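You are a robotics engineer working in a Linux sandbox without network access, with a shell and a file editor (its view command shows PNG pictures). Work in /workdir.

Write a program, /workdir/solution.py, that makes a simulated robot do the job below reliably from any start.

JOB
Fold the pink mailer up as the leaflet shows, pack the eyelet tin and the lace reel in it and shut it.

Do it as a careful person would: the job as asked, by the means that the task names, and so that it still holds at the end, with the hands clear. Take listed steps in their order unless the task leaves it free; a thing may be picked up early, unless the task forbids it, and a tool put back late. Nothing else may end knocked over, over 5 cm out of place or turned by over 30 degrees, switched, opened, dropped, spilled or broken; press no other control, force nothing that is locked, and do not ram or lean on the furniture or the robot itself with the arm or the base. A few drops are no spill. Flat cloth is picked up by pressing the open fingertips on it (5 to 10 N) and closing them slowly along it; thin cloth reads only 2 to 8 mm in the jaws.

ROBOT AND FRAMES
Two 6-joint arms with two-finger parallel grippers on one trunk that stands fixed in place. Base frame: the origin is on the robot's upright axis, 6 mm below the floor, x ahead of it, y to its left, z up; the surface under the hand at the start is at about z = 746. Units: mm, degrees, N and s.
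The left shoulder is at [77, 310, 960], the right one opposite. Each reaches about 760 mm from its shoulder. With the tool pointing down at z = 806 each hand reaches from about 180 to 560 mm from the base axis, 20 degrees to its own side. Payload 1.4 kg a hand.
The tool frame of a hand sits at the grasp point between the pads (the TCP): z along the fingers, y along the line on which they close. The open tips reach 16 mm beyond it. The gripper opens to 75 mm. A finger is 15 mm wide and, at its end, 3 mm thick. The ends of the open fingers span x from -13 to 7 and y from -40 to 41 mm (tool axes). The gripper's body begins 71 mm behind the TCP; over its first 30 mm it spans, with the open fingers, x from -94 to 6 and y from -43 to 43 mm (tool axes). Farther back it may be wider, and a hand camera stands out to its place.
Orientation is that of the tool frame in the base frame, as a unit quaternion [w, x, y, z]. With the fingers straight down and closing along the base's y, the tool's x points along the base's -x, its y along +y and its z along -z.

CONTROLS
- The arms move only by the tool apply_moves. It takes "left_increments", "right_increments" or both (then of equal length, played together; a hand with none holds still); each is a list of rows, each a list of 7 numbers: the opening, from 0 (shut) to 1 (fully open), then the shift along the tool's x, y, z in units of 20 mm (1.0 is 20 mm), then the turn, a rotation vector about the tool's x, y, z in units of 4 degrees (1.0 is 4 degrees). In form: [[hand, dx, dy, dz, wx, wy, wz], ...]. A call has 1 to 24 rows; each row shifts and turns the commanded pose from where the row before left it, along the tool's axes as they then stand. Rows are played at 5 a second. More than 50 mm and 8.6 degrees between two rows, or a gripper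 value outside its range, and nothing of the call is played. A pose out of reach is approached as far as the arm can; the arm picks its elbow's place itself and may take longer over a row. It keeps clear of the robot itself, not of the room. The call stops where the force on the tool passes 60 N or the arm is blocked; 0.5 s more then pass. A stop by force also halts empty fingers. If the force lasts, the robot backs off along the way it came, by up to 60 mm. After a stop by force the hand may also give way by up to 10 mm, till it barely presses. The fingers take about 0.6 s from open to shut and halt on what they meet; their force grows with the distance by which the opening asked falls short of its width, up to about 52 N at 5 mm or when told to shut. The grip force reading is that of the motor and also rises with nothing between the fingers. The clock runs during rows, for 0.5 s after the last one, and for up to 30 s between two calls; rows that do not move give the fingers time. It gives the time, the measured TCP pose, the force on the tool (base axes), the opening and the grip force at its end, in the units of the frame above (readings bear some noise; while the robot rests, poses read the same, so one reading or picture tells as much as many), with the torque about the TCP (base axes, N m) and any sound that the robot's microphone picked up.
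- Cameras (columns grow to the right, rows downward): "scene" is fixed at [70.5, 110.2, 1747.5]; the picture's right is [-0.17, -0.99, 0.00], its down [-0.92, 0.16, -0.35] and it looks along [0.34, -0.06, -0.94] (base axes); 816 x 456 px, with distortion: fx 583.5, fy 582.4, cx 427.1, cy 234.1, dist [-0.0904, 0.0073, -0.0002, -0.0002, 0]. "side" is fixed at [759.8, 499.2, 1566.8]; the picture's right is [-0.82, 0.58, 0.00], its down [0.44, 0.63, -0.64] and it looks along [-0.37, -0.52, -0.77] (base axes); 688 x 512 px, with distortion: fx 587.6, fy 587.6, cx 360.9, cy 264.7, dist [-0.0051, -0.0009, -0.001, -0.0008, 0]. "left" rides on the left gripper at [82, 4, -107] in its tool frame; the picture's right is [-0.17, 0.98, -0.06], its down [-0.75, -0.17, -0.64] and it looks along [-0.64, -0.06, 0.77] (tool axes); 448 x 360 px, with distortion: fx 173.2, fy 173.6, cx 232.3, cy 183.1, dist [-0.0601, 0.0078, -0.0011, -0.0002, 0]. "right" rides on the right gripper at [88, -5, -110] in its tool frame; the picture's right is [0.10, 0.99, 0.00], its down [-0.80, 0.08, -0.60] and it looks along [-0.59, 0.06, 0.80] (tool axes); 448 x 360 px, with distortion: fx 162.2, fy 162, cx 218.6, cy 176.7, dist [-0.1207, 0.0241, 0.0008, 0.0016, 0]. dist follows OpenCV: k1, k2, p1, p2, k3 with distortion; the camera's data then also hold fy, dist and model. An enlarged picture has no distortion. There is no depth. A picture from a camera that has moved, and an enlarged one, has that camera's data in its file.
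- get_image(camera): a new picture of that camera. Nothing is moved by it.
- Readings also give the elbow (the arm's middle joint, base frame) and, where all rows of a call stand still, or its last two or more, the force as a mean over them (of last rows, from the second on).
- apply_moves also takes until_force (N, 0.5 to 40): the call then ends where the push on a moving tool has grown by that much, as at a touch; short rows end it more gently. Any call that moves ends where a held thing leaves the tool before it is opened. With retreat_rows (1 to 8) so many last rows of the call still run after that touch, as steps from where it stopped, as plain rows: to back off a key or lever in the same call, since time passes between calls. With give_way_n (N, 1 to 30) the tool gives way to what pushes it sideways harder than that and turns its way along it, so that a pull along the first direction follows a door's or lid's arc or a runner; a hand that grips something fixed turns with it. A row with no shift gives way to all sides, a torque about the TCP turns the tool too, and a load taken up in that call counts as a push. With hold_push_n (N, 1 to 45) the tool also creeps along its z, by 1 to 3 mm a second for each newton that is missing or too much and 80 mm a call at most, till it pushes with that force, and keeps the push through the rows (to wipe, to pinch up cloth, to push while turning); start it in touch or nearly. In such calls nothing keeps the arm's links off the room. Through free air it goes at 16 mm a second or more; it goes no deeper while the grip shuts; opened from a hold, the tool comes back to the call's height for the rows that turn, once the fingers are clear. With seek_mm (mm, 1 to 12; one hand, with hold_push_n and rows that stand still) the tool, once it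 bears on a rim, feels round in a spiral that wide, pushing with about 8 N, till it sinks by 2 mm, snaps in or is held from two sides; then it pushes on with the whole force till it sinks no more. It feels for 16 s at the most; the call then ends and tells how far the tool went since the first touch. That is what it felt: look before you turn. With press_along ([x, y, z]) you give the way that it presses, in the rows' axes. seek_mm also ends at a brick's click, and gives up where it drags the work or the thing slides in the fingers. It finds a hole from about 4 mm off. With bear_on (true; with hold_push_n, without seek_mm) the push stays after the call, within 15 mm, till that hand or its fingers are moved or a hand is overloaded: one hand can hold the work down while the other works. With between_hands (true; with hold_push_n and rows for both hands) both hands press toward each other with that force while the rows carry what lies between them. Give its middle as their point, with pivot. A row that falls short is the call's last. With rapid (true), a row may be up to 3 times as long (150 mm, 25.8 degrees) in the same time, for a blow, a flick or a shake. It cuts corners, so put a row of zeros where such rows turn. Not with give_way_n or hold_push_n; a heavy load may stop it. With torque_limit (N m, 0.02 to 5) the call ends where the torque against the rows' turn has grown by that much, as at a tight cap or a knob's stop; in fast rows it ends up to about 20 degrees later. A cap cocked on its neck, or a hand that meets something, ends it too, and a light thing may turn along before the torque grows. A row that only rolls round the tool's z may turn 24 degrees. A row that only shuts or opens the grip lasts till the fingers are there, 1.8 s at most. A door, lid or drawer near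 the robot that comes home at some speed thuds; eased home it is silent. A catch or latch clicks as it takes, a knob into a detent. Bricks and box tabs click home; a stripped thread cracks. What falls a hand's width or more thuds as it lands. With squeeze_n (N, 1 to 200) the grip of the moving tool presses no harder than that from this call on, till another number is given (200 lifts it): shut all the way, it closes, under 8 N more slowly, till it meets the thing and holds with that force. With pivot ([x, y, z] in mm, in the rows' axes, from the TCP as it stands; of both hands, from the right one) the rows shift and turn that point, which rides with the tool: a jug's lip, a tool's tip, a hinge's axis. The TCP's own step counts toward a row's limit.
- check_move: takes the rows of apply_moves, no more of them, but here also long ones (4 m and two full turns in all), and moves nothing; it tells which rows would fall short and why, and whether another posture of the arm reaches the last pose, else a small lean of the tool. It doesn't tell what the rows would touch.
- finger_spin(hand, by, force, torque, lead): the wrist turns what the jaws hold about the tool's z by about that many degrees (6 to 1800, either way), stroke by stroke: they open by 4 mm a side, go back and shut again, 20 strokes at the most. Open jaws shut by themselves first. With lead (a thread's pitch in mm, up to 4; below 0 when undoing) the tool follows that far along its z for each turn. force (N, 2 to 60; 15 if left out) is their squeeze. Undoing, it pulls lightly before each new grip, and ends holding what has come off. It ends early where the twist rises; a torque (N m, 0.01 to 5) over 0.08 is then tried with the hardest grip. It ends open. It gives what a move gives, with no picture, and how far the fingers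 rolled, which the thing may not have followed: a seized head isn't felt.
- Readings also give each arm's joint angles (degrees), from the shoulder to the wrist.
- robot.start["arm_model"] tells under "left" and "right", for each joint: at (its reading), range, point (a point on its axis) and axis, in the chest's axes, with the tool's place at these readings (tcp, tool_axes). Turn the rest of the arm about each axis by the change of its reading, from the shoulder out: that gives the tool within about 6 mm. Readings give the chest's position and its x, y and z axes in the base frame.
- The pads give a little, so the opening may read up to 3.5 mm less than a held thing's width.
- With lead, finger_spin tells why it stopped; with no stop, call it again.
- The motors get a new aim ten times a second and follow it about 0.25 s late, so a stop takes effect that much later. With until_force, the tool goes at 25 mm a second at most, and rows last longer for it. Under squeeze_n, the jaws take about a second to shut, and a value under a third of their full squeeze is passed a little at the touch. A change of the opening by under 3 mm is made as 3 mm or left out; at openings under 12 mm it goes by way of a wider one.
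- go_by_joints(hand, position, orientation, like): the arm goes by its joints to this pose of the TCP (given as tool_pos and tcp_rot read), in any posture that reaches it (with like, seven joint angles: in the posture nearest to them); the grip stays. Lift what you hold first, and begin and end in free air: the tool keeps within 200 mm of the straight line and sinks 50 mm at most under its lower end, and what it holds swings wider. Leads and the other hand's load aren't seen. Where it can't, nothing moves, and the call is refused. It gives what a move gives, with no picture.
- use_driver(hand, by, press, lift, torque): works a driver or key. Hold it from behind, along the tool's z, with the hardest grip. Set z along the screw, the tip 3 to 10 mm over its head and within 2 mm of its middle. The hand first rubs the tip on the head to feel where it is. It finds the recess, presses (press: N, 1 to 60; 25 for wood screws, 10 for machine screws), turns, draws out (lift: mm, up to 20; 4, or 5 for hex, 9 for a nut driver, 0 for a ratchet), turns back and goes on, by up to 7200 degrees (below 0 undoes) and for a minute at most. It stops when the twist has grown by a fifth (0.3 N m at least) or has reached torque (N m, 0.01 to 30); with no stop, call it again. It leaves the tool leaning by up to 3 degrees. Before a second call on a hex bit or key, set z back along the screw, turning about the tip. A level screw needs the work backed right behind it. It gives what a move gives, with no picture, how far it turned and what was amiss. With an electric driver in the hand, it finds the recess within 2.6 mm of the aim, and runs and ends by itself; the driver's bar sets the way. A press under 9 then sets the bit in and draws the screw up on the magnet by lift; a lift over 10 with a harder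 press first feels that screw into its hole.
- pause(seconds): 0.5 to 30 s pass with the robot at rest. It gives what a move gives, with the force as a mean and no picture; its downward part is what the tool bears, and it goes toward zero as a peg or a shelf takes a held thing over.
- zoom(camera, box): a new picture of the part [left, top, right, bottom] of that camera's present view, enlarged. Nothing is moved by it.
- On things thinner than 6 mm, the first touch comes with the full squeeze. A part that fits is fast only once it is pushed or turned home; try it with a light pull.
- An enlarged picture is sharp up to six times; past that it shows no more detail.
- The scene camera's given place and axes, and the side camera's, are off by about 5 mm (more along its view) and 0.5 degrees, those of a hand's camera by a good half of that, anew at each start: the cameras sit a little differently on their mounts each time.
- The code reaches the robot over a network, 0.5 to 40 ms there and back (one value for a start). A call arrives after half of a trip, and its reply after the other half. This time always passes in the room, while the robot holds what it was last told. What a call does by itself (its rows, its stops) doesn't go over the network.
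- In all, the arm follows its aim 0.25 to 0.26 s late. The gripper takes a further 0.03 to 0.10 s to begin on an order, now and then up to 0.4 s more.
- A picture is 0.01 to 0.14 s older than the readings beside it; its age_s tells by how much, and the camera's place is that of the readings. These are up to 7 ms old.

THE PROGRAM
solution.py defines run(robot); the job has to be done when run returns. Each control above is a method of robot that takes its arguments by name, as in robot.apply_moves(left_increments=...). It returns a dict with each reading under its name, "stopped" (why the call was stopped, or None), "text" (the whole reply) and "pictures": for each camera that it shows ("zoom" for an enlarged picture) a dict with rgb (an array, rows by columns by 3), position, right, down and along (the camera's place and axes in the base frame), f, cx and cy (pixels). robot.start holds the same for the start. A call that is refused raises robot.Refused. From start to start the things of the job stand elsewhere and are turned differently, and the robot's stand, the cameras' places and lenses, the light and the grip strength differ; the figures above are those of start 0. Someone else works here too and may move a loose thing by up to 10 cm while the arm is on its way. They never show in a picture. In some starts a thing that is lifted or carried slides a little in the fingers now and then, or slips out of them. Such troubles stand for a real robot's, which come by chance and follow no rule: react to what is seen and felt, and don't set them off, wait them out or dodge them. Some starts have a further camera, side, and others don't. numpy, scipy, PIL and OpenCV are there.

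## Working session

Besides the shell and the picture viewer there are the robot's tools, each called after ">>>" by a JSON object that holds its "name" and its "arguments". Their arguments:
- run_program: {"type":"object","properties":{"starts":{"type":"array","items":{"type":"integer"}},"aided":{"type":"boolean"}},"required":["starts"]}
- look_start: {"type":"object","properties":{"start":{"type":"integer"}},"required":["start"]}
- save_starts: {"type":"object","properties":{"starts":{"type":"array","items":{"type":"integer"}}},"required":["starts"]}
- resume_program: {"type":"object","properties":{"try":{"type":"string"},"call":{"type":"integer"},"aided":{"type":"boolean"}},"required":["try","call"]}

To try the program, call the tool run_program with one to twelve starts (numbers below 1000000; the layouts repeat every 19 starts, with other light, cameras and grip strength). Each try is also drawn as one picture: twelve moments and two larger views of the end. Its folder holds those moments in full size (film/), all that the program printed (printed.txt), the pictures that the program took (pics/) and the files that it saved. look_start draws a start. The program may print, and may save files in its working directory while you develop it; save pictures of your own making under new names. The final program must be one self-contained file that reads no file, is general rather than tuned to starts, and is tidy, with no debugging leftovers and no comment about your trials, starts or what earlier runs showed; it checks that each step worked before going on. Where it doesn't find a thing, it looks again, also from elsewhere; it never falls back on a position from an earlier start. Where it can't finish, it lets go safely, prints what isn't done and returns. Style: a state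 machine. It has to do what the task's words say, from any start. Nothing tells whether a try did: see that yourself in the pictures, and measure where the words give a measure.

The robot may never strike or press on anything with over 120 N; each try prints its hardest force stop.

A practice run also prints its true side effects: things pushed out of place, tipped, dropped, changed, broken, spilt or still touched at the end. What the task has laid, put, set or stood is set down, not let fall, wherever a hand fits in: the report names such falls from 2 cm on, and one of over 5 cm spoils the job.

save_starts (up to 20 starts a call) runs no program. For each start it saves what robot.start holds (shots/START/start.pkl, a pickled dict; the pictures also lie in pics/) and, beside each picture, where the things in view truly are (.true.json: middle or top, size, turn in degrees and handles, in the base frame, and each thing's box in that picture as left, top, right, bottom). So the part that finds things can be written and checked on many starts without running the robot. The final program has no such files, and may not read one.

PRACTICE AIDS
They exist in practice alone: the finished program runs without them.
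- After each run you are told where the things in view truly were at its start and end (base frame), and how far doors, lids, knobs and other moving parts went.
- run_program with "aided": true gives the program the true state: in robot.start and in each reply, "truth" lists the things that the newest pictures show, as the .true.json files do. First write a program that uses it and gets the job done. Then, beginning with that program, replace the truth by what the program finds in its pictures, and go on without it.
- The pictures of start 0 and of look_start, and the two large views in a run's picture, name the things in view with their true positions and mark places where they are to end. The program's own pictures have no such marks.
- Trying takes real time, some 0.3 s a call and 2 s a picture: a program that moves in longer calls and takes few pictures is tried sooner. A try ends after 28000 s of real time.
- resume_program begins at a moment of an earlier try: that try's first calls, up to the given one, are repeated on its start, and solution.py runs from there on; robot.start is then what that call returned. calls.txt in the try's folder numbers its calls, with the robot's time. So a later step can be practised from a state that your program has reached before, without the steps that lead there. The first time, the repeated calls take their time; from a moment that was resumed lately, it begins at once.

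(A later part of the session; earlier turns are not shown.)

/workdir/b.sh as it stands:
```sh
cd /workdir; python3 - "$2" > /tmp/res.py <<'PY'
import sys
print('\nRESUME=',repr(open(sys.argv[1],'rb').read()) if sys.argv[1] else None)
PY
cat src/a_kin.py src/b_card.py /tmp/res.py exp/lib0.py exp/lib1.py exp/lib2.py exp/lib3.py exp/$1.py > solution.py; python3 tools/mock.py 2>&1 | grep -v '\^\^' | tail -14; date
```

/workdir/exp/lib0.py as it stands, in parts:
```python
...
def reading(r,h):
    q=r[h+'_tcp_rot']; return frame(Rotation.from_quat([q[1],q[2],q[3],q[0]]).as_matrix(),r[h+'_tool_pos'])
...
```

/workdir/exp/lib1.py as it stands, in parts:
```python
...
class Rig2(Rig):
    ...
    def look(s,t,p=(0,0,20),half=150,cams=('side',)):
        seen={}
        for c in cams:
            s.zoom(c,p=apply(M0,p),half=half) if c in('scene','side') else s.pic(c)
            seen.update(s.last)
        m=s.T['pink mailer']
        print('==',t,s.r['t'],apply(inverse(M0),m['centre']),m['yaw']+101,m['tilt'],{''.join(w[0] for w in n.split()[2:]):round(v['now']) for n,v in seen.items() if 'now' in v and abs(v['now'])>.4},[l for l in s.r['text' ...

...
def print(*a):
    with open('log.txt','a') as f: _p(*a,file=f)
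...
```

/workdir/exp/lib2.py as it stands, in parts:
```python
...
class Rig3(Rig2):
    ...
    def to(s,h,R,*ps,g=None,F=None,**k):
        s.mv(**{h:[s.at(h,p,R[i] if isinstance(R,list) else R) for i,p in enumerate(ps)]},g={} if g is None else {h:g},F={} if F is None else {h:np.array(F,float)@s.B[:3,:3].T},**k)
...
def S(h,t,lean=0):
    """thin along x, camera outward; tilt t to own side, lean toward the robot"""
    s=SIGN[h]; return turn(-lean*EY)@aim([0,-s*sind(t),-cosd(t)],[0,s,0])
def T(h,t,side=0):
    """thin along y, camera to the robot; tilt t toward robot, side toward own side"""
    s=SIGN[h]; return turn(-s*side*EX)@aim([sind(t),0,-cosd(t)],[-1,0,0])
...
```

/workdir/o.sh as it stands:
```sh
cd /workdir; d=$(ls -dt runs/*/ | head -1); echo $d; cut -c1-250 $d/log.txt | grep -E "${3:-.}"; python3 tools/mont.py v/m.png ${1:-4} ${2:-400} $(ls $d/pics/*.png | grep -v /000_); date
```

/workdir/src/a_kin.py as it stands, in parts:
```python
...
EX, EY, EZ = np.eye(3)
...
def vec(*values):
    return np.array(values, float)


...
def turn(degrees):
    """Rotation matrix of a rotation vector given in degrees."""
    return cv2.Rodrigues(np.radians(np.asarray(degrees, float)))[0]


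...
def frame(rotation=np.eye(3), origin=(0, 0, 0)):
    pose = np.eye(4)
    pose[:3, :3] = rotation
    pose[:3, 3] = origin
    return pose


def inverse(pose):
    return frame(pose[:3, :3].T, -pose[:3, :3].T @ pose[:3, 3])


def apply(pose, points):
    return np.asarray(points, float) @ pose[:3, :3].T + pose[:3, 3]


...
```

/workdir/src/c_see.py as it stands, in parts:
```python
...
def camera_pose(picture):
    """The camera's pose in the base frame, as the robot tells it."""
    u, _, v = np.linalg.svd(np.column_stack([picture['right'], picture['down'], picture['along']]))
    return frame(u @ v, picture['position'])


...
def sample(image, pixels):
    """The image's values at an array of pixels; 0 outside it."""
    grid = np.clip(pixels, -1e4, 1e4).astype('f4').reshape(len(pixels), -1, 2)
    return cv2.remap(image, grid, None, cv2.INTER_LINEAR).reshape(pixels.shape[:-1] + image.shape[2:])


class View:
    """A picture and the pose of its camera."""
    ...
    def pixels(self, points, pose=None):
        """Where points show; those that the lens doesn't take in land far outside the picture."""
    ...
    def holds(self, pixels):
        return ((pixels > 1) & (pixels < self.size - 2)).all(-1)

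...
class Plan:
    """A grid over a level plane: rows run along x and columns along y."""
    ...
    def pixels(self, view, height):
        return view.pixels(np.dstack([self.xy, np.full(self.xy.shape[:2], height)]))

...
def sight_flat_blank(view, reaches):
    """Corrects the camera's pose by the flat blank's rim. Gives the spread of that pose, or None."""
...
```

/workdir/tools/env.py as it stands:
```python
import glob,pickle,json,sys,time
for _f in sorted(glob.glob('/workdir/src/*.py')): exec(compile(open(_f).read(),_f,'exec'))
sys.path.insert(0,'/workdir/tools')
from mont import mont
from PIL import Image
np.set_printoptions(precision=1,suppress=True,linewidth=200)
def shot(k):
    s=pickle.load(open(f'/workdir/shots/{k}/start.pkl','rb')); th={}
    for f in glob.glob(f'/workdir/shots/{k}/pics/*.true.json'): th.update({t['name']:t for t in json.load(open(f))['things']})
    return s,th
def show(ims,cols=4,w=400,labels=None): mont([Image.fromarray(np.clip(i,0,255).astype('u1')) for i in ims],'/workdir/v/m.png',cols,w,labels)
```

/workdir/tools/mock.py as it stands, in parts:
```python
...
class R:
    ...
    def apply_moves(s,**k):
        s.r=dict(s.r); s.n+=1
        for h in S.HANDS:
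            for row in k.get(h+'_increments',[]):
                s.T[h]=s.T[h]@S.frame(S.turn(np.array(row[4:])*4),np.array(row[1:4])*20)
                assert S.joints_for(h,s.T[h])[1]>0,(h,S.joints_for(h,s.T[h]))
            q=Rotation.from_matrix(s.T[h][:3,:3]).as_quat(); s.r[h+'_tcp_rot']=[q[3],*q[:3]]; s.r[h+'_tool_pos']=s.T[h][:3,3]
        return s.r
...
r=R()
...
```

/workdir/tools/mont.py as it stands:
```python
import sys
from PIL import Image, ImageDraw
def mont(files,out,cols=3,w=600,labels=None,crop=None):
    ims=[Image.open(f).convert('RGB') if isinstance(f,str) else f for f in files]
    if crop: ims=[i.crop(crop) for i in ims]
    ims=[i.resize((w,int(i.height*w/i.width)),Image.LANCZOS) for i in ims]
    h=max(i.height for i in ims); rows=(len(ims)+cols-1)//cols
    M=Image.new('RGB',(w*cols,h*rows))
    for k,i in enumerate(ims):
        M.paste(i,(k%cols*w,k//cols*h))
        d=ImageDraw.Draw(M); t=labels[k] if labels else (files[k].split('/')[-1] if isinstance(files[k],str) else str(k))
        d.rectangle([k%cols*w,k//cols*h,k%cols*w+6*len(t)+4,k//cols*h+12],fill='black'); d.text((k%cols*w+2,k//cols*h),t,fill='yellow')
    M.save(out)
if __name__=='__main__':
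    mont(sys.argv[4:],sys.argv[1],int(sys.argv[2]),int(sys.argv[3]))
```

View /workdir/v/m.png

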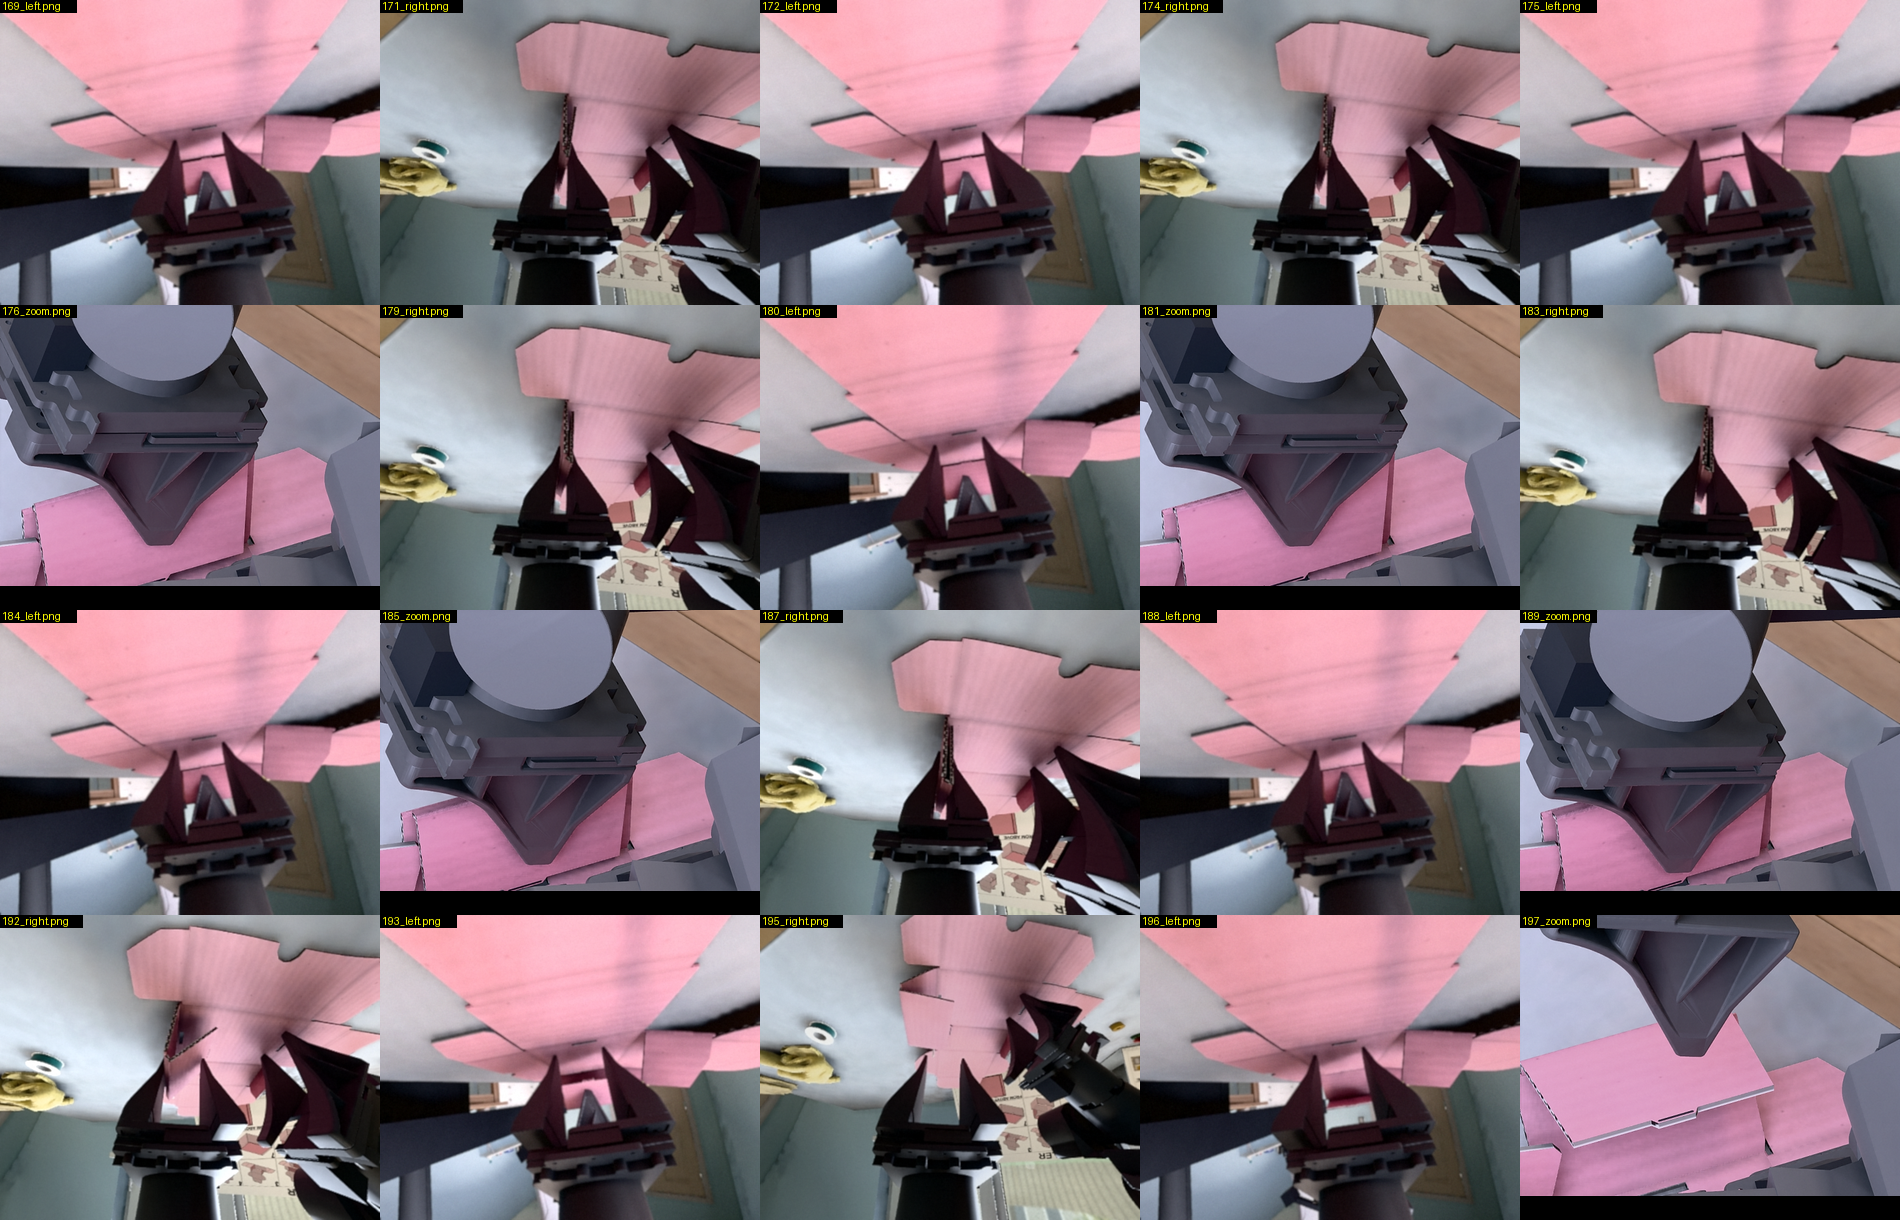

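```bash
cd /workdir && cat > exp/e18.py <<'E'
def run(robot):
    G=Rig3(robot); l,r='left','right'; h=r; s=-1; x=-22; t=30
    L=lambda t,c=('right','left'):G.look(t,(0,s*75,35),60,c)
    G.to(h,T(h,t),[x,s*73.7,36],g=14/75,v=4); G.to(h,T(h,t),[x,s*74.7,36],g=0,hold=5,opts=dict(squeeze_n=8),say='pinch'); L('pinch')
    G.release(l,f=14,up=90); R=S(l,50); G.pt[l]=vec(6.5,0,16); p=[32,-71.5,66]
    G.to(l,R,[20,0,100],[32,-71.5,80],g=0); G.to(l,R,[32,-71.5,70],v=3,say='above'); L('above',('right','left','side'))
    for f in (4,8,12,16,22,28): G.to(l,R,p,p,F=[0,0,-f],say='press'); L('press')
    G.release(l,f=28); G.to(l,R,[0,60,100]); G.to(h,T(h,t),[x,s*74.7,36],g=.5,hold=3); L('open'); G.to(h,T(h,t),[x,s*74.7,100]); L('gone',('right','left','side'))
E
sh b.sh e18 runs/032_start0/mark_pinch.pkl
```

```text
WARN {'hands': -1} ['s.to(h,R,p,p,p,p+[0,0,4],p+[0,0,10],p+[0,0,up],F=[[0,0,-f*.6],[0,0,-f*']
WARN {'hands': -17} ['G.to(l,R,[20,0,100],[32,-71.5,80],g=0); G.to(l,R,[32,-71.5,70],v=3,say']
WARN {'hands': -19} ['G.to(l,R,[20,0,100],[32,-71.5,80],g=0); G.to(l,R,[32,-71.5,70],v=3,say']
WARN {'hands': -22} ["for f in (4,8,12,16,22,28): G.to(l,R,p,p,F=[0,0,-f],say='press'); L('p"]
WARN {'hands': -22} ["for f in (4,8,12,16,22,28): G.to(l,R,p,p,F=[0,0,-f],say='press'); L('p"]
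WARN {'hands': -22} ["for f in (4,8,12,16,22,28): G.to(l,R,p,p,F=[0,0,-f],say='press'); L('p"]
WARN {'hands': -22} ["for f in (4,8,12,16,22,28): G.to(l,R,p,p,F=[0,0,-f],say='press'); L('p"]
WARN {'hands': -22} ["for f in (4,8,12,16,22,28): G.to(l,R,p,p,F=[0,0,-f],say='press'); L('p"]
WARN {'hands': -22} ["for f in (4,8,12,16,22,28): G.to(l,R,p,p,F=[0,0,-f],say='press'); L('p"]
WARN {'hands': -22} ['s.to(h,R,p,p,p,p+[0,0,4],p+[0,0,10],p+[0,0,up],F=[[0,0,-f*.6],[0,0,-f*']
WARN {'hands': -18} ['G.release(l,f=28); G.to(l,R,[0,60,100]); G.to(h,T(h,t),[x,s*74.7,36],g']
mock ok 15
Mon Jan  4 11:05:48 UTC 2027
```

>>> {"name": "resume_program", "arguments": {"try": "032_start0", "call": 140, "aided": true}}

```text
start 0: the program ran to its end; ended at 174 s after 37 calls; force stops 0; side effects: none; picture: runs/034_start0/film.png
truly, at the start (base frame, mm): pink mailer middle [334.0, -16.0, 748.0], turned -101.0 degrees; eyelet tin middle [511.0, 215.0, 754.0], turned -42.0 degrees; pink mailer inside top [338.0, -17.0, 749.0], turned -101.0 degrees; lace reel middle [435.0, -224.0, 755.0], turned 5.0 degrees; spacer strip middle [227.0, 436.0, 759.0], turned 12.0 degrees; board rest middle [239.0, 494.0, 752.0], turned -6.0 degrees; spacer strip middle [240.0, 534.0, 759.0], turned -12.0 degrees; spacer strip middle [237.0, 389.0, 759.0], turned 12.0 degrees; pink mailer right inner wall middle [301.0, -189.0, 748.0], turned to -0.0 degrees (shut 90.0, open 0.0); pink mailer right wall top middle [307.0, -157.0, 748.0], turned to -0.0 degrees (shut 90.0, open 0.0); spacer strip middle [178.0, 485.0, 755.0], turned -26.0 degrees; pink mailer right back ear middle [393.0, -126.0, 748.0], turned to 0.0 degrees (shut 90.0, open 0.0); pink mailer right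 outer wall middle [314.0, -124.0, 748.0], turned to -0.0 degrees (shut 90.0, open 0.0); book back board middle [359.0, 513.0, 769.0], turned -78.0 degrees; spacer strip middle [197.0, 577.0, 756.0], turned 12.0 degrees; pink mailer right lid wing middle [472.0, -134.0, 748.0], turned to 0.0 degrees (shut 90.0, open 0.0)
truly, at the end (base frame, mm): pink mailer middle [386.0, 25.0, 756.0], turned -106.0 degrees; eyelet tin middle [517.0, 223.0, 754.0], turned -45.0 degrees; pink mailer inside top [390.0, 24.0, 757.0], turned -106.0 degrees; lace reel middle [387.0, -301.0, 755.0], turned 7.0 degrees; pink mailer right inner wall middle [373.0, -62.0, 822.0], turned to 89.7 degrees (shut 90.0, open 0.0); pink mailer right wall top middle [363.0, -87.0, 808.0], turned to 14.0 degrees (shut 90.0, open 0.0); pink mailer right outer wall middle [364.0, -68.0, 781.0], turned to 55.4 degrees (shut 90.0, open 0.0); pink mailer right front ear middle [286.0, -46.0, 768.0], turned to 0.0 degrees (shut 90.0, open 0.0); pink mailer right back ear middle [438.0, -70.0, 770.0], turned to 82.5 degrees (shut 90.0, open 0.0); pink mailer back wall middle [462.0, 4.0, 749.0], turned to 12.3 degrees (shut 90.0, open 0.0); pink mailer front wall middle [311.0, 47.0, 769.0], turned to 0.7 degrees (shut 90.0, open 0.0); pink mailer left back ear middle [479.0, 72.0, 770.0], turned to 102.1 degrees (shut 90.0, open 0.0); pink mailer lid middle [537.0, -18.0, 753.0], turned to -1.0 degrees (shut 90.0, open 0.0); pink mailer right lid wing middle [513.0, -103.0, 753.0], turned to -0.0 degrees (shut 90.0, open 0.0); pink mailer left outer wall middle [416.0, 130.0, 756.0], turned to 0.5 degrees (shut 90.0, open 0.0); pink mailer left front ear middle [339.0, 139.0, 769.0], turned to 1.2 degrees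 (shut 90.0, open 0.0)
truly, parts that move: pink mailer right inner wall turns from 90 (shut) to 0 (open) degrees: -0 at the start, -0 to 150.2 on the way, 89.7 at the end; pink mailer right wall top turns from 90 (shut) to 0 (open) degrees: -0 at the start, -0 to 28.2 on the way, 14 at the end; pink mailer right back ear turns from 90 (shut) to 0 (open) degrees: 0 at the start, 0 to 97.4 on the way, 82.5 at the end; pink mailer right outer wall turns from 90 (shut) to 0 (open) degrees: -0 at the start, -0 to 97.7 on the way, 55.4 at the end; pink mailer right lid wing turns from 90 (shut) to 0 (open) degrees: 0 at the start, 0 to 0 on the way, -0 at the end; pink mailer left outer wall turns from 90 (shut) to 0 (open) degrees: 0 at the start, 0 to 1.7 on the way, 0.5 at the end; pink mailer left back ear turns from 90 (shut) to 0 (open) degrees: 102.3 at the start, 102.1 to 102.3 on the way, 102.1 at the end; pink mailer left front ear turns from 90 (shut) to 0 (open) degrees: 0 at the start, 0 to 1.2 on the way, 1.2 at the end
```

```bash
cd /workdir && sh o.sh 6 300
```

```text
runs/034_start0/
pinch r goal [-22.  -74.7  36. ] tip [-14.8 -75.3  35.9] F [1.5 1.2 0.3] w 9.3
== pinch 154.7 [46.5 38.6  0. ] -3.0 0 {'rwt': 22, 'riw': 150, 'row': 90, 'lbe': 102, 'rbe': 90, 'fw': 1, 'bw': 13} 
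TEXT ['the right forearm leant on something, up to 21 N']
above l goal [ 32.  -71.5  70. ] tip [ 42.1 -62.2  73.4] F [-1.3  2.4  2.7] w 0.0
== above 160.5 [41.5 17.2  0. ] -4.0 0 {'riw': 147, 'rwt': 25, 'row': 94, 'rbe': 94, 'bw': 12, 'fw': 1, 'lbe': 102, 'l': -1} 
press l goal [ 32.  -71.5  66. ] tip [ 41.2 -58.5  63.5] F [0.3 2.  4.5] w 0.0
== press 161.6 [40.5 17.   0. ] -4.0 0 {'riw': 147, 'rwt': 26, 'row': 94, 'rbe': 94, 'bw': 12, 'fw': 1, 'lbe': 102, 'l': -1} 
press l goal [ 32.  -71.5  66. ] tip [ 41.3 -52.   53.8] F [1.2 3.4 7.3] w 0.0
== press 162.7 [40.5 17.   0. ] -4.0 0 {'riw': 146, 'rwt': 26, 'row': 94, 'rbe': 94, 'bw': 12, 'fw': 1, 'lbe': 102, 'l': -1} 
press l goal [ 32.  -71.5  66. ] tip [ 40.1 -45.2  41.5] F [4.8 2.3 6.4] w 0.0
== press 163.7 [36.6 16.3  0. ] -4.0 0 {'riw': 146, 'rwt': 27, 'row': 95, 'bw': 12, 'rbe': 95, 'lbe': 102, 'fw': 1, 'l': -1} 
press l goal [ 32.  -71.5  66. ] tip [ 36.3 -39.6  33.2] F [0.6 4.4 8.9] w 0.0
== press 164.7 [33.6 15.7  0. ] -4.0 0 {'riw': 145, 'rwt': 28, 'row': 95, 'bw': 12, 'rbe': 95, 'lbe': 102, 'fw': 1, 'l': -1} 
press l goal [ 32.  -71.5  66. ] tip [ 10.  -23.7  -0.5] F [ 3.   1.  10.6] w 0.0
== press 166.3 [28.1 12.6  0. ] -2.0 0 {'riw': 146, 'rwt': 27, 'row': 98, 'bw': 13, 'lbe': 102, 'rbe': 97, 'fw': 1, 'l': -1} 
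press l goal [ 32.  -71.5  66. ] tip [  8.7 -22.5  -1.7] F [ 5.8 -1.1 15.6] w 0.0
== press 167.3 [28.1 12.6  0. ] -2.0 0 {'riw': 146, 'rwt': 27, 'row': 98, 'bw': 13, 'lbe': 102, 'rbe': 97, 'fw': 1, 'l': -1} 
TEXT ['left hand out of reach, approached as far as the arm can: row 3 (row 3: the arm would meet the other arm; short by 19.0 mm and 0.0 degrees)']
== open 172.2 [48.5 54.3  0. ] -4.0 0 {'riw': 121, 'rwt': 18, 'row': 66, 'rbe': 82, 'bw': 12, 'fw': 1, 'lbe': 102, 'l': -1, 'low': 1, 'lfe': 1} 
== gone 173.7 [43.2 50.2  8. ] -5.0 9 {'riw': 90, 'rwt': 14, 'row': 55, 'rbe': 82, 'bw': 12, 'fw': 1, 'lbe': 102, 'l': -1, 'low': 0, 'lfe': 1} 
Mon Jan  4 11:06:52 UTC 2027
```

```bash
cd /workdir && cat > exp/e19.py <<'E'
def run(robot):
    G=Rig3(robot); l,r='left','right'; h=r; s=-1; x=30; t=48
    L=lambda t,c=('right','left'):G.look(t,(0,s*75,45),70,c)
    G.to(h,T(h,t),[x,s*73.2,26],g=14/75,v=4,w=3); G.to(h,T(h,t),[x,s*74.7,24],g=0,hold=5,opts=dict(squeeze_n=4),say='pinch'); L('pinch')
    for z,f in ((20,4),(16,6),(13,8),(10,12),(8,18),(7,24),(7,30)): G.to(h,T(h,t),*[[x,s*74.7,z]]*2,F=[0,0,-f],say='press'); L('press',('left','side'))
    G.to(h,T(h,t),*[[x,s*74.7,10]]*2,F=[[0,0,-15],[0,0,0]]); G.to(h,T(h,t),[x,s*74.7,12],g=.5,hold=3); L('open'); G.to(h,T(h,t),[x,s*74.7,90]); L('gone',('right','left','side'))
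E
sh b.sh e19 runs/032_start0/mark_pinch.pkl
```

```text
mock ok 12
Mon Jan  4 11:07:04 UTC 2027
```

>>> {"name": "resume_program", "arguments": {"try": "032_start0", "call": 140, "aided": true}}

```text
start 0: the program ran to its end; ended at 167 s after 33 calls; force stops 0; side effects: mailer is still touched; mailer right inner is still touched; mailer right roll is still touched; picture: runs/035_start0/film.png
truly, at the start (base frame, mm): pink mailer middle [334.0, -16.0, 748.0], turned -101.0 degrees; eyelet tin middle [511.0, 215.0, 754.0], turned -42.0 degrees; pink mailer inside top [338.0, -17.0, 749.0], turned -101.0 degrees; lace reel middle [435.0, -224.0, 755.0], turned 5.0 degrees; spacer strip middle [227.0, 436.0, 759.0], turned 12.0 degrees; board rest middle [239.0, 494.0, 752.0], turned -6.0 degrees; spacer strip middle [240.0, 534.0, 759.0], turned -12.0 degrees; spacer strip middle [237.0, 389.0, 759.0], turned 12.0 degrees; pink mailer right inner wall middle [301.0, -189.0, 748.0], turned to -0.0 degrees (shut 90.0, open 0.0); pink mailer right wall top middle [307.0, -157.0, 748.0], turned to -0.0 degrees (shut 90.0, open 0.0); spacer strip middle [178.0, 485.0, 755.0], turned -26.0 degrees; pink mailer right back ear middle [393.0, -126.0, 748.0], turned to 0.0 degrees (shut 90.0, open 0.0); pink mailer right outer wall middle [314.0, -124.0, 748.0], turned to -0.0 degrees (shut 90.0, open 0.0); book back board middle [359.0, 513.0, 769.0], turned -78.0 degrees; spacer strip middle [197.0, 577.0, 756.0], turned 12.0 degrees; pink mailer right lid wing middle [472.0, -134.0, 748.0], turned to 0.0 degrees (shut 90.0, open 0.0)
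truly, at the end (base frame, mm): pink mailer middle [390.0, 12.0, 748.0], turned -103.0 degrees; eyelet tin middle [511.0, 215.0, 754.0], turned -42.0 degrees; pink mailer inside top [394.0, 11.0, 749.0], turned -103.0 degrees; lace reel middle [387.0, -301.0, 755.0], turned 7.0 degrees; pink mailer right outer wall middle [370.0, -79.0, 775.0], turned to 61.5 degrees (shut 90.0, open 0.0); pink mailer right inner wall middle [371.0, -73.0, 778.0], turned to 89.0 degrees (shut 90.0, open 0.0); pink mailer right wall top middle [367.0, -90.0, 803.0], turned to 91.5 degrees (shut 90.0, open 0.0); pink mailer left outer wall middle [414.0, 119.0, 748.0], turned to 0.0 degrees (shut 90.0, open 0.0); pink mailer right back ear middle [443.0, -87.0, 773.0], turned to 62.3 degrees (shut 90.0, open 0.0); pink mailer left back ear middle [476.0, 65.0, 775.0], turned to 102.3 degrees (shut 90.0, open 0.0); pink mailer left front ear middle [335.0, 123.0, 748.0], turned to 0.0 degrees (shut 90.0, open 0.0); pink mailer left wall top middle [421.0, 152.0, 748.0], turned to -0.0 degrees (shut 90.0, open 0.0); pink mailer right front ear middle [293.0, -65.0, 748.0], turned to 0.0 degrees (shut 90.0, open 0.0); pink mailer front wall middle [313.0, 29.0, 748.0], turned to 0.6 degrees (shut 90.0, open 0.0); pink mailer back wall middle [467.0, -5.0, 755.0], turned to 13.1 degrees (shut 90.0, open 0.0); pink mailer left inner wall middle [428.0, 184.0, 748.0], turned to -0.0 degrees (shut 90.0, open 0.0)
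truly, parts that move: pink mailer right inner wall turns from 90 (shut) to 0 (open) degrees: -0 at the start, -0 to 149.6 on the way, 89 at the end; pink mailer right wall top turns from 90 (shut) to 0 (open) degrees: -0 at the start, -0 to 91.5 on the way, 91.5 at the end; pink mailer right back ear turns from 90 (shut) to 0 (open) degrees: 0 at the start, 0 to 90.8 on the way, 62.3 at the end; pink mailer right outer wall turns from 90 (shut) to 0 (open) degrees: -0 at the start, -0 to 91.4 on the way, 61.5 at the end; pink mailer right lid wing turns from 90 (shut) to 0 (open) degrees: 0 at the start, 0 to 0 on the way, 0 at the end; pink mailer left outer wall turns from 90 (shut) to 0 (open) degrees: 0 at the start, 0 to 0 on the way, 0 at the end; pink mailer left back ear turns from 90 (shut) to 0 (open) degrees: 102.3 at the start, 102.3 to 102.3 on the way, 102.3 at the end; pink mailer left front ear turns from 90 (shut) to 0 (open) degrees: 0 at the start, 0 to 0 on the way, 0 at the end
```

```bash
cd /workdir && sh o.sh 6 300
```

```text
runs/035_start0/
pinch r goal [ 30.  -74.7  24. ] tip [ 23.8 -73.4  22.6] F [-2.   0.   2.3] w 10.2
== pinch 155.8 [49.6 38.2  0. ] -1.0 0 {'riw': 145, 'row': 91, 'rwt': 28, 'rbe': 90, 'lbe': 102, 'fw': 1, 'bw': 13} 
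press r goal [ 30.  -74.7  20. ] tip [ 23.8 -73.5  21.6] F [-3.  -1.7  7.6] w 10.6
== press 157.3 [49.6 38.2  0. ] -1.0 0 {'riw': 143, 'row': 91, 'rwt': 30, 'rbe': 90, 'lbe': 102, 'fw': 1, 'bw': 13} 
press r goal [ 30.  -74.7  16. ] tip [ 24.  -73.2  17.8] F [-2.8 -0.8  8.6] w 10.9
== press 158.8 [49.6 38.2  0. ] -1.0 0 {'row': 91, 'riw': 142, 'rwt': 32, 'rbe': 91, 'lbe': 102, 'fw': 1, 'bw': 13} 
press r goal [ 30.  -74.7  13. ] tip [ 23.9 -72.9  14. ] F [-1.9 -0.6 11.9] w 10.9
== press 159.9 [49.6 38.2  0. ] -1.0 0 {'row': 91, 'riw': 140, 'rwt': 35, 'rbe': 91, 'lbe': 102, 'fw': 1, 'bw': 13} 
press r goal [ 30.  -74.7  10. ] tip [ 22.7 -73.1  12.6] F [-2.4 -2.1 18.4] w 10.9
== press 160.9 [49.6 38.2  0. ] -1.0 0 {'row': 91, 'riw': 139, 'rwt': 36, 'rbe': 90, 'lbe': 102, 'fw': 1, 'bw': 13} 
press r goal [ 30.  -74.7   8. ] tip [ 20.6 -76.3   8.7] F [-3.7 -1.7 24.8] w 10.2
== press 162.0 [49.6 38.2  0. ] -1.0 0 {'row': 88, 'riw': 116, 'rwt': 64, 'rbe': 87, 'lbe': 102, 'fw': 1, 'bw': 13} 
press r goal [ 30.  -74.7   7. ] tip [ 17.  -79.7   2.1] F [-0.5  1.8 26.1] w 8.3
== press 163.0 [49.6 38.2  0. ] -1.0 0 {'row': 88, 'riw': 111, 'rwt': 70, 'rbe': 88, 'lbe': 102, 'fw': 1, 'bw': 13} 
press r goal [ 30.  -74.7   7. ] tip [ 15.9 -79.6   0.4] F [-1.4  2.3 30.5] w 8.3
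== press 164.1 [49.6 38.2  0. ] -1.0 0 {'row': 88, 'riw': 111, 'rwt': 70, 'rbe': 88, 'lbe': 102, 'fw': 1, 'bw': 13} 
TEXT ["right hand out of reach, approached as far as the arm can: row 1 (row 1: the arm would meet the robot's body; short by 22.0 mm and 4.0 degrees)"]
TEXT ["right hand out of reach, approached as far as the arm can: row 1 (row 1: the arm would meet the robot's body; short by 4.0 mm and 0.0 degrees)"]
== open 166.2 [49.6 38.2  0. ] -2.0 0 {'row': 62, 'riw': 89, 'rwt': 92, 'rbe': 62, 'lbe': 102, 'fw': 1, 'bw': 13} 
TEXT ["right hand out of reach, approached as far as the arm can: row 1 (row 1: the arm would meet the robot's body; short by 19.0 mm and 0.0 degrees)"]
== gone 167.0 [49.6 38.2  0. ] -2.0 0 {'row': 62, 'riw': 89, 'rwt': 92, 'rbe': 62, 'lbe': 102, 'fw': 1, 'bw': 13} 
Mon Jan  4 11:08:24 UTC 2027
```

View /workdir/v/m.png

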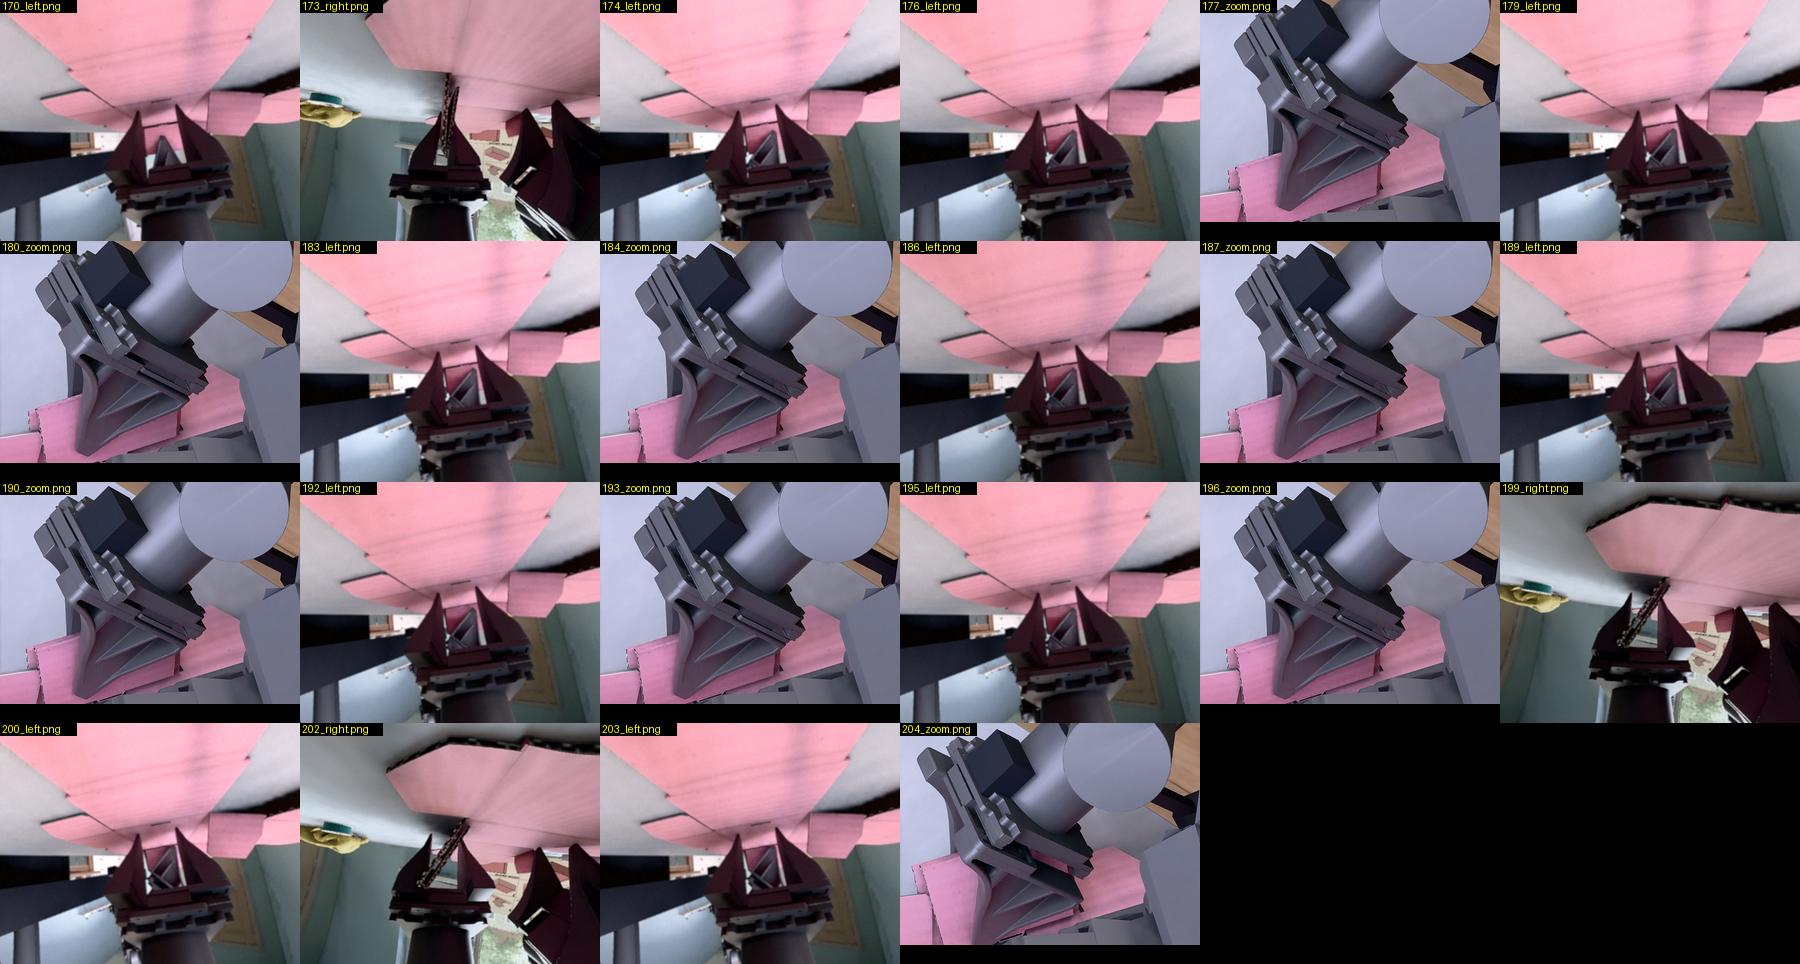

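```bash
cd /workdir
cat > tools/t10.py <<'E'
from env import *
D=pickle.load(open('/workdir/runs/004_start0/cal.pkl','rb')); m=D['truth']['pink mailer']; M=frame(turn(EZ*(m['yaw']+90)),m['centre'])
o=[]
for d in D['data']:
    v=View(d['pic'],inverse(M)@camera_pose(d['pic']))
    if sight_flat_blank(v,(20,10,5,3,2)) is None: continue
    for s in (1,-1):
        p=vec(0,72*s,1.5); dist=np.linalg.norm(v.pose[:3,3]-p)
        if v.holds(v.pixels(p[None]))[0]: o.append((dist,s,v,d))
o.sort(key=lambda a:a[0]); ims=[];lab=[]
for dist,s,v,d in o[:8]:
    P=Plan((-20,72*s-15),(20,72*s+15),.1); ims.append(sample(d['pic']['rgb'],P.pixels(v,1.5))); lab.append(f'{s} {v.pose[:3,3].round()}')
for z in D['fixed'][:2]:
    v=View(z,inverse(M)@camera_pose(z)); sight_flat_blank(v,(20,10,5,3,2))
    for s in (1,-1):
        P=Plan((-20,72*s-15),(20,72*s+15),.1); ims.append(sample(z['rgb'],P.pixels(v,1.5))); lab.append(f'{s} {v.pose[:3,3].round()}')
show(ims,6,300,lab)
E
cd tools && python3 t10.py
```

```text
(no output)
```

View /workdir/v/m.png

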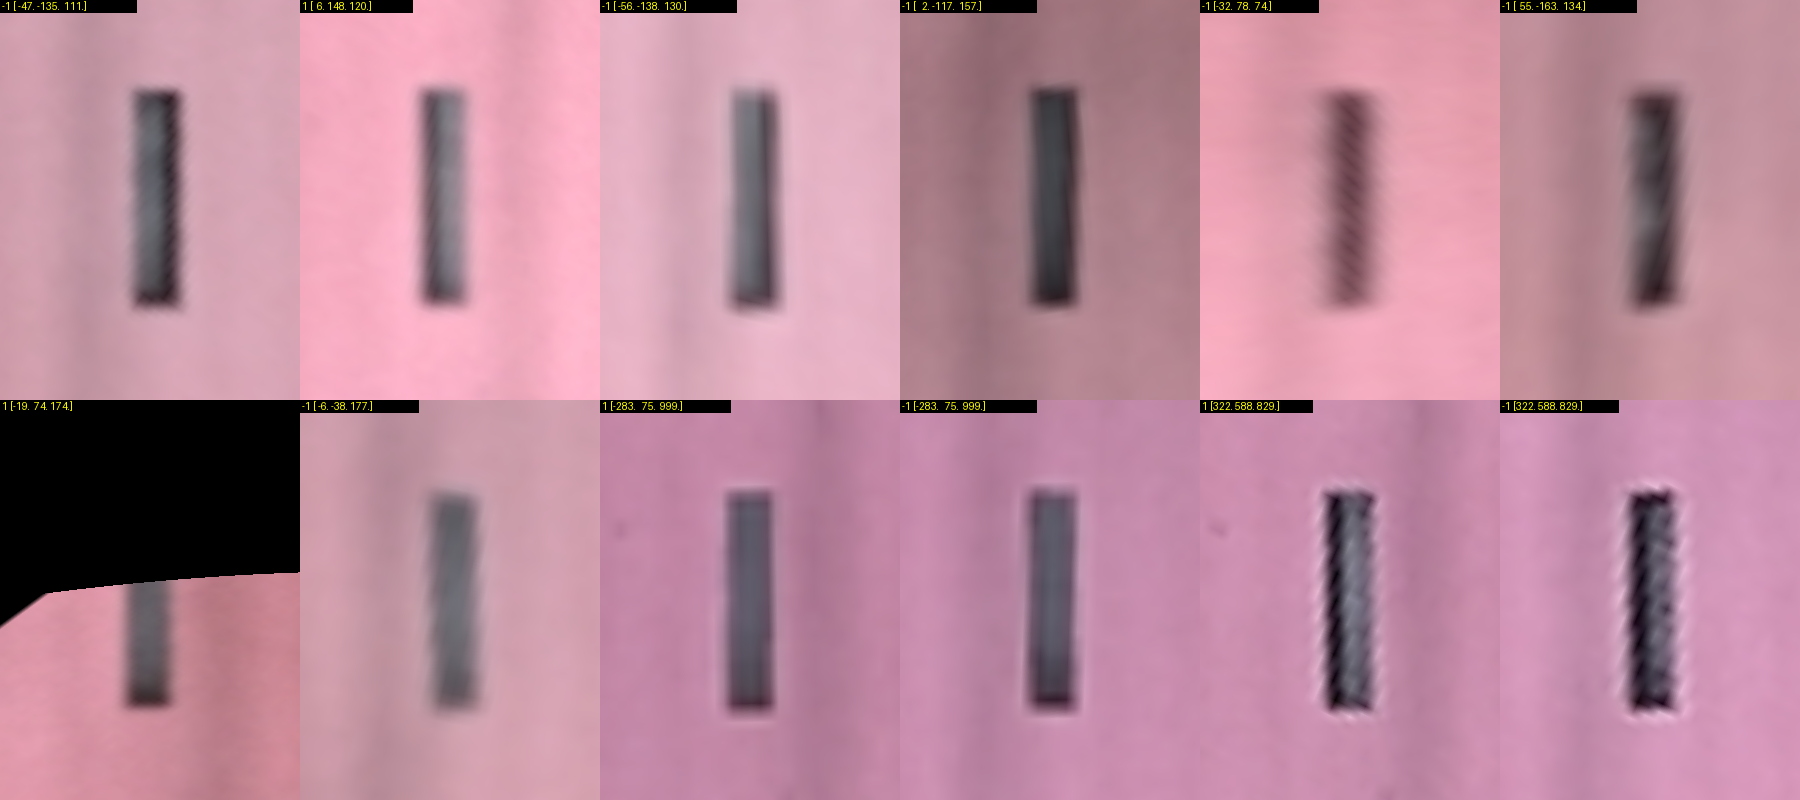

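```bash
cd /workdir && cat > tools/t11.py <<'E'
from env import *
np.set_printoptions(precision=2)
A={}
for k in range(19):
    s,th=shot(k); m=th['pink mailer']; M=frame(turn(EZ*(m['yaw']+90)),m['centre'])
    for n,t in th.items():
        if 'mailer' in n: A.setdefault(n.replace('left ','').replace('right ',''),[]).append((abs(apply(inverse(M),t.get('centre',t.get('top')))),t))
for n,v in A.items(): print(n,len(v),np.mean([a for a,_ in v],0),{k:x for k,x in v[0][1].items() if k not in('name','centre','box')})
E
cd tools && python3 t11.py | cut -c1-330; cat ../runs/035_start0/calls.txt | tail -12 | cut -c1-200; cat ../runs/035_start0/printed.txt | head -20
```

```text
pink mailer 19 [0. 0. 0.] {'size': [156.0, 98.0, 3.0], 'yaw': -101.0, 'tilt': 0, 'foot_top_z': [746.0, 749.0]}
pink mailer inside 19 [4.03 0.33 1.47] {'top': [338.0, -17.0, 749.0], 'size': [112.0, 71.0], 'yaw': -101.0}
pink mailer inner wall 15 [  0.77 175.86   0.  ] {'handles': [[297.0, -211.0, 748.0]], 'moves': 'turns', 'axis': [-0.98, 0.19, 0.0], 'pivot': [307.0, -160.0, 748.0], 'now': -0.0, 'shut_open': [90.0, 0.0]}
pink mailer wall top 13 [  0.84 142.84   0.  ] {'moves': 'turns', 'axis': [-0.98, 0.19, 0.0], 'pivot': [308.0, -153.0, 748.0], 'now': -0.0, 'shut_open': [90.0, 0.0]}
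pink mailer back ear 12 [78.1  96.33  0.  ] {'handles': [[386.0, -140.0, 748.0]], 'moves': 'turns', 'axis': [-0.98, 0.19, 0.0], 'pivot': [399.0, -105.0, 748.0], 'now': 0.0, 'shut_open': [90.0, 0.0]}
pink mailer outer wall 12 [  0.68 109.07   0.  ] {'moves': 'turns', 'axis': [-0.98, 0.19, 0.0], 'pivot': [320.0, -93.0, 748.0], 'now': -0.0, 'shut_open': [90.0, 0.0]}
pink mailer lid wing 7 [157.25  88.74   0.  ] {'handles': [[477.0, -157.0, 748.0]], 'moves': 'turns', 'axis': [-0.98, 0.19, 0.0], 'pivot': [475.0, -112.0, 748.0], 'now': 0.0, 'shut_open': [90.0, 0.0]}
pink mailer front ear 9 [77.85 96.4   0.  ] {'handles': [[187.0, -58.0, 742.0]], 'moves': 'turns', 'axis': [-1.0, 0.05, 0.0], 'pivot': [183.0, -21.0, 742.0], 'now': -0.0, 'shut_open': [90.0, 0.0]}
pink mailer back wall 3 [79.88  0.5   0.  ] {'moves': 'turns', 'axis': [-0.05, -1.0, 0.0], 'pivot': [315.0, 48.0, 742.0], 'now': -0.0, 'shut_open': [90.0, 0.0]}
pink mailer front wall 5 [79.17  0.36  0.  ] {'moves': 'turns', 'axis': [0.05, 1.0, 0.0], 'pivot': [217.0, 53.0, 742.0], 'now': 0.0, 'shut_open': [90.0, 0.0]}
162 163.1 s zoom
163 164.1 s apply_moves
164 164.1 s get_image
165 164.2 s zoom
166 164.9 s apply_moves
167 166.2 s apply_moves
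168 166.2 s get_image
169 166.3 s get_image
170 167.0 s apply_moves
171 167.1 s get_image
172 167.1 s get_image
173 167.2 s zoom
```

```bash
cd /workdir && cat > exp/e20.py <<'E'
def run(robot):
    G=Rig3(robot); l,r='left','right'; h=r; s=-1
    L=lambda t,c=('right','left'):G.look(t,(0,s*75,35),70,c)
    R=reading(robot.start,h)[:3,:3]; up=R.T@EZ
    for k in range(4):
        G.r=robot.apply_moves(right_increments=[[.5 if k<2 else 1,*(up*(.15 if k<2 else .5)),0,0,0]]*4); print(G.r['text'] if k==0 else '',G.r['right_contact_force']); L('up',('right','left','side'))
E
sh b.sh e20 runs/032_start0/mark_pinch.pkl
```

```text
mock ok 4
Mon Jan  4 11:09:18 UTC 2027
```

>>> {"name": "resume_program", "arguments": {"try": "035_start0", "call": 170, "aided": true}}

```text
start 0: the program ran to its end; ended at 171 s after 16 calls; force stops 0; side effects: mailer is still touched; mailer right inner is still touched; picture: runs/036_start0/film.png
truly, at the start (base frame, mm): pink mailer middle [334.0, -16.0, 748.0], turned -101.0 degrees; eyelet tin middle [511.0, 215.0, 754.0], turned -42.0 degrees; pink mailer inside top [338.0, -17.0, 749.0], turned -101.0 degrees; lace reel middle [435.0, -224.0, 755.0], turned 5.0 degrees; spacer strip middle [227.0, 436.0, 759.0], turned 12.0 degrees; board rest middle [239.0, 494.0, 752.0], turned -6.0 degrees; spacer strip middle [240.0, 534.0, 759.0], turned -12.0 degrees; spacer strip middle [237.0, 389.0, 759.0], turned 12.0 degrees; pink mailer right inner wall middle [301.0, -189.0, 748.0], turned to -0.0 degrees (shut 90.0, open 0.0); pink mailer right wall top middle [307.0, -157.0, 748.0], turned to -0.0 degrees (shut 90.0, open 0.0); spacer strip middle [178.0, 485.0, 755.0], turned -26.0 degrees;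 pink mailer right back ear middle [393.0, -126.0, 748.0], turned to 0.0 degrees (shut 90.0, open 0.0); pink mailer right outer wall middle [314.0, -124.0, 748.0], turned to -0.0 degrees (shut 90.0, open 0.0); book back board middle [359.0, 513.0, 769.0], turned -78.0 degrees; spacer strip middle [197.0, 577.0, 756.0], turned 12.0 degrees; pink mailer right lid wing middle [472.0, -134.0, 748.0], turned to 0.0 degrees (shut 90.0, open 0.0)
truly, at the end (base frame, mm): pink mailer middle [390.0, 12.0, 748.0], turned -103.0 degrees; eyelet tin middle [511.0, 215.0, 754.0], turned -42.0 degrees; pink mailer inside top [394.0, 11.0, 749.0], turned -103.0 degrees; lace reel middle [387.0, -301.0, 755.0], turned 7.0 degrees; pink mailer right outer wall middle [369.0, -80.0, 774.0], turned to 57.3 degrees (shut 90.0, open 0.0); pink mailer right inner wall middle [370.0, -75.0, 780.0], turned to 106.8 degrees (shut 90.0, open 0.0); pink mailer right wall top middle [366.0, -94.0, 802.0], turned to 70.5 degrees (shut 90.0, open 0.0); pink mailer left outer wall middle [414.0, 119.0, 748.0], turned to 0.0 degrees (shut 90.0, open 0.0); pink mailer right back ear middle [443.0, -87.0, 772.0], turned to 59.6 degrees (shut 90.0, open 0.0); pink mailer left back ear middle [476.0, 65.0, 775.0], turned to 102.3 degrees (shut 90.0, open 0.0); pink mailer left front ear middle [335.0, 123.0, 748.0], turned to 0.0 degrees (shut 90.0, open 0.0); pink mailer left wall top middle [421.0, 152.0, 748.0], turned to -0.0 degrees (shut 90.0, open 0.0); pink mailer front wall middle [313.0, 29.0, 748.0], turned to 0.6 degrees (shut 90.0, open 0.0); pink mailer right front ear middle [293.0, -65.0, 748.0], turned to 0.0 degrees (shut 90.0, open 0.0); pink mailer back wall middle [467.0, -5.0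, 755.0], turned to 13.1 degrees (shut 90.0, open 0.0); pink mailer left inner wall middle [428.0, 184.0, 748.0], turned to -0.0 degrees (shut 90.0, open 0.0)
truly, parts that move: pink mailer right inner wall turns from 90 (shut) to 0 (open) degrees: -0 at the start, -0 to 149.6 on the way, 106.8 at the end; pink mailer right wall top turns from 90 (shut) to 0 (open) degrees: -0 at the start, -0 to 91.5 on the way, 70.5 at the end; pink mailer right back ear turns from 90 (shut) to 0 (open) degrees: 0 at the start, 0 to 90.8 on the way, 59.6 at the end; pink mailer right outer wall turns from 90 (shut) to 0 (open) degrees: -0 at the start, -0 to 91.4 on the way, 57.3 at the end; pink mailer right lid wing turns from 90 (shut) to 0 (open) degrees: 0 at the start, 0 to 0 on the way, 0 at the end; pink mailer left outer wall turns from 90 (shut) to 0 (open) degrees: 0 at the start, 0 to 0 on the way, 0 at the end; pink mailer left back ear turns from 90 (shut) to 0 (open) degrees: 102.3 at the start, 102.3 to 102.3 on the way, 102.3 at the end; pink mailer left front ear turns from 90 (shut) to 0 (open) degrees: 0 at the start, 0 to 0 on the way, 0 at the end
```

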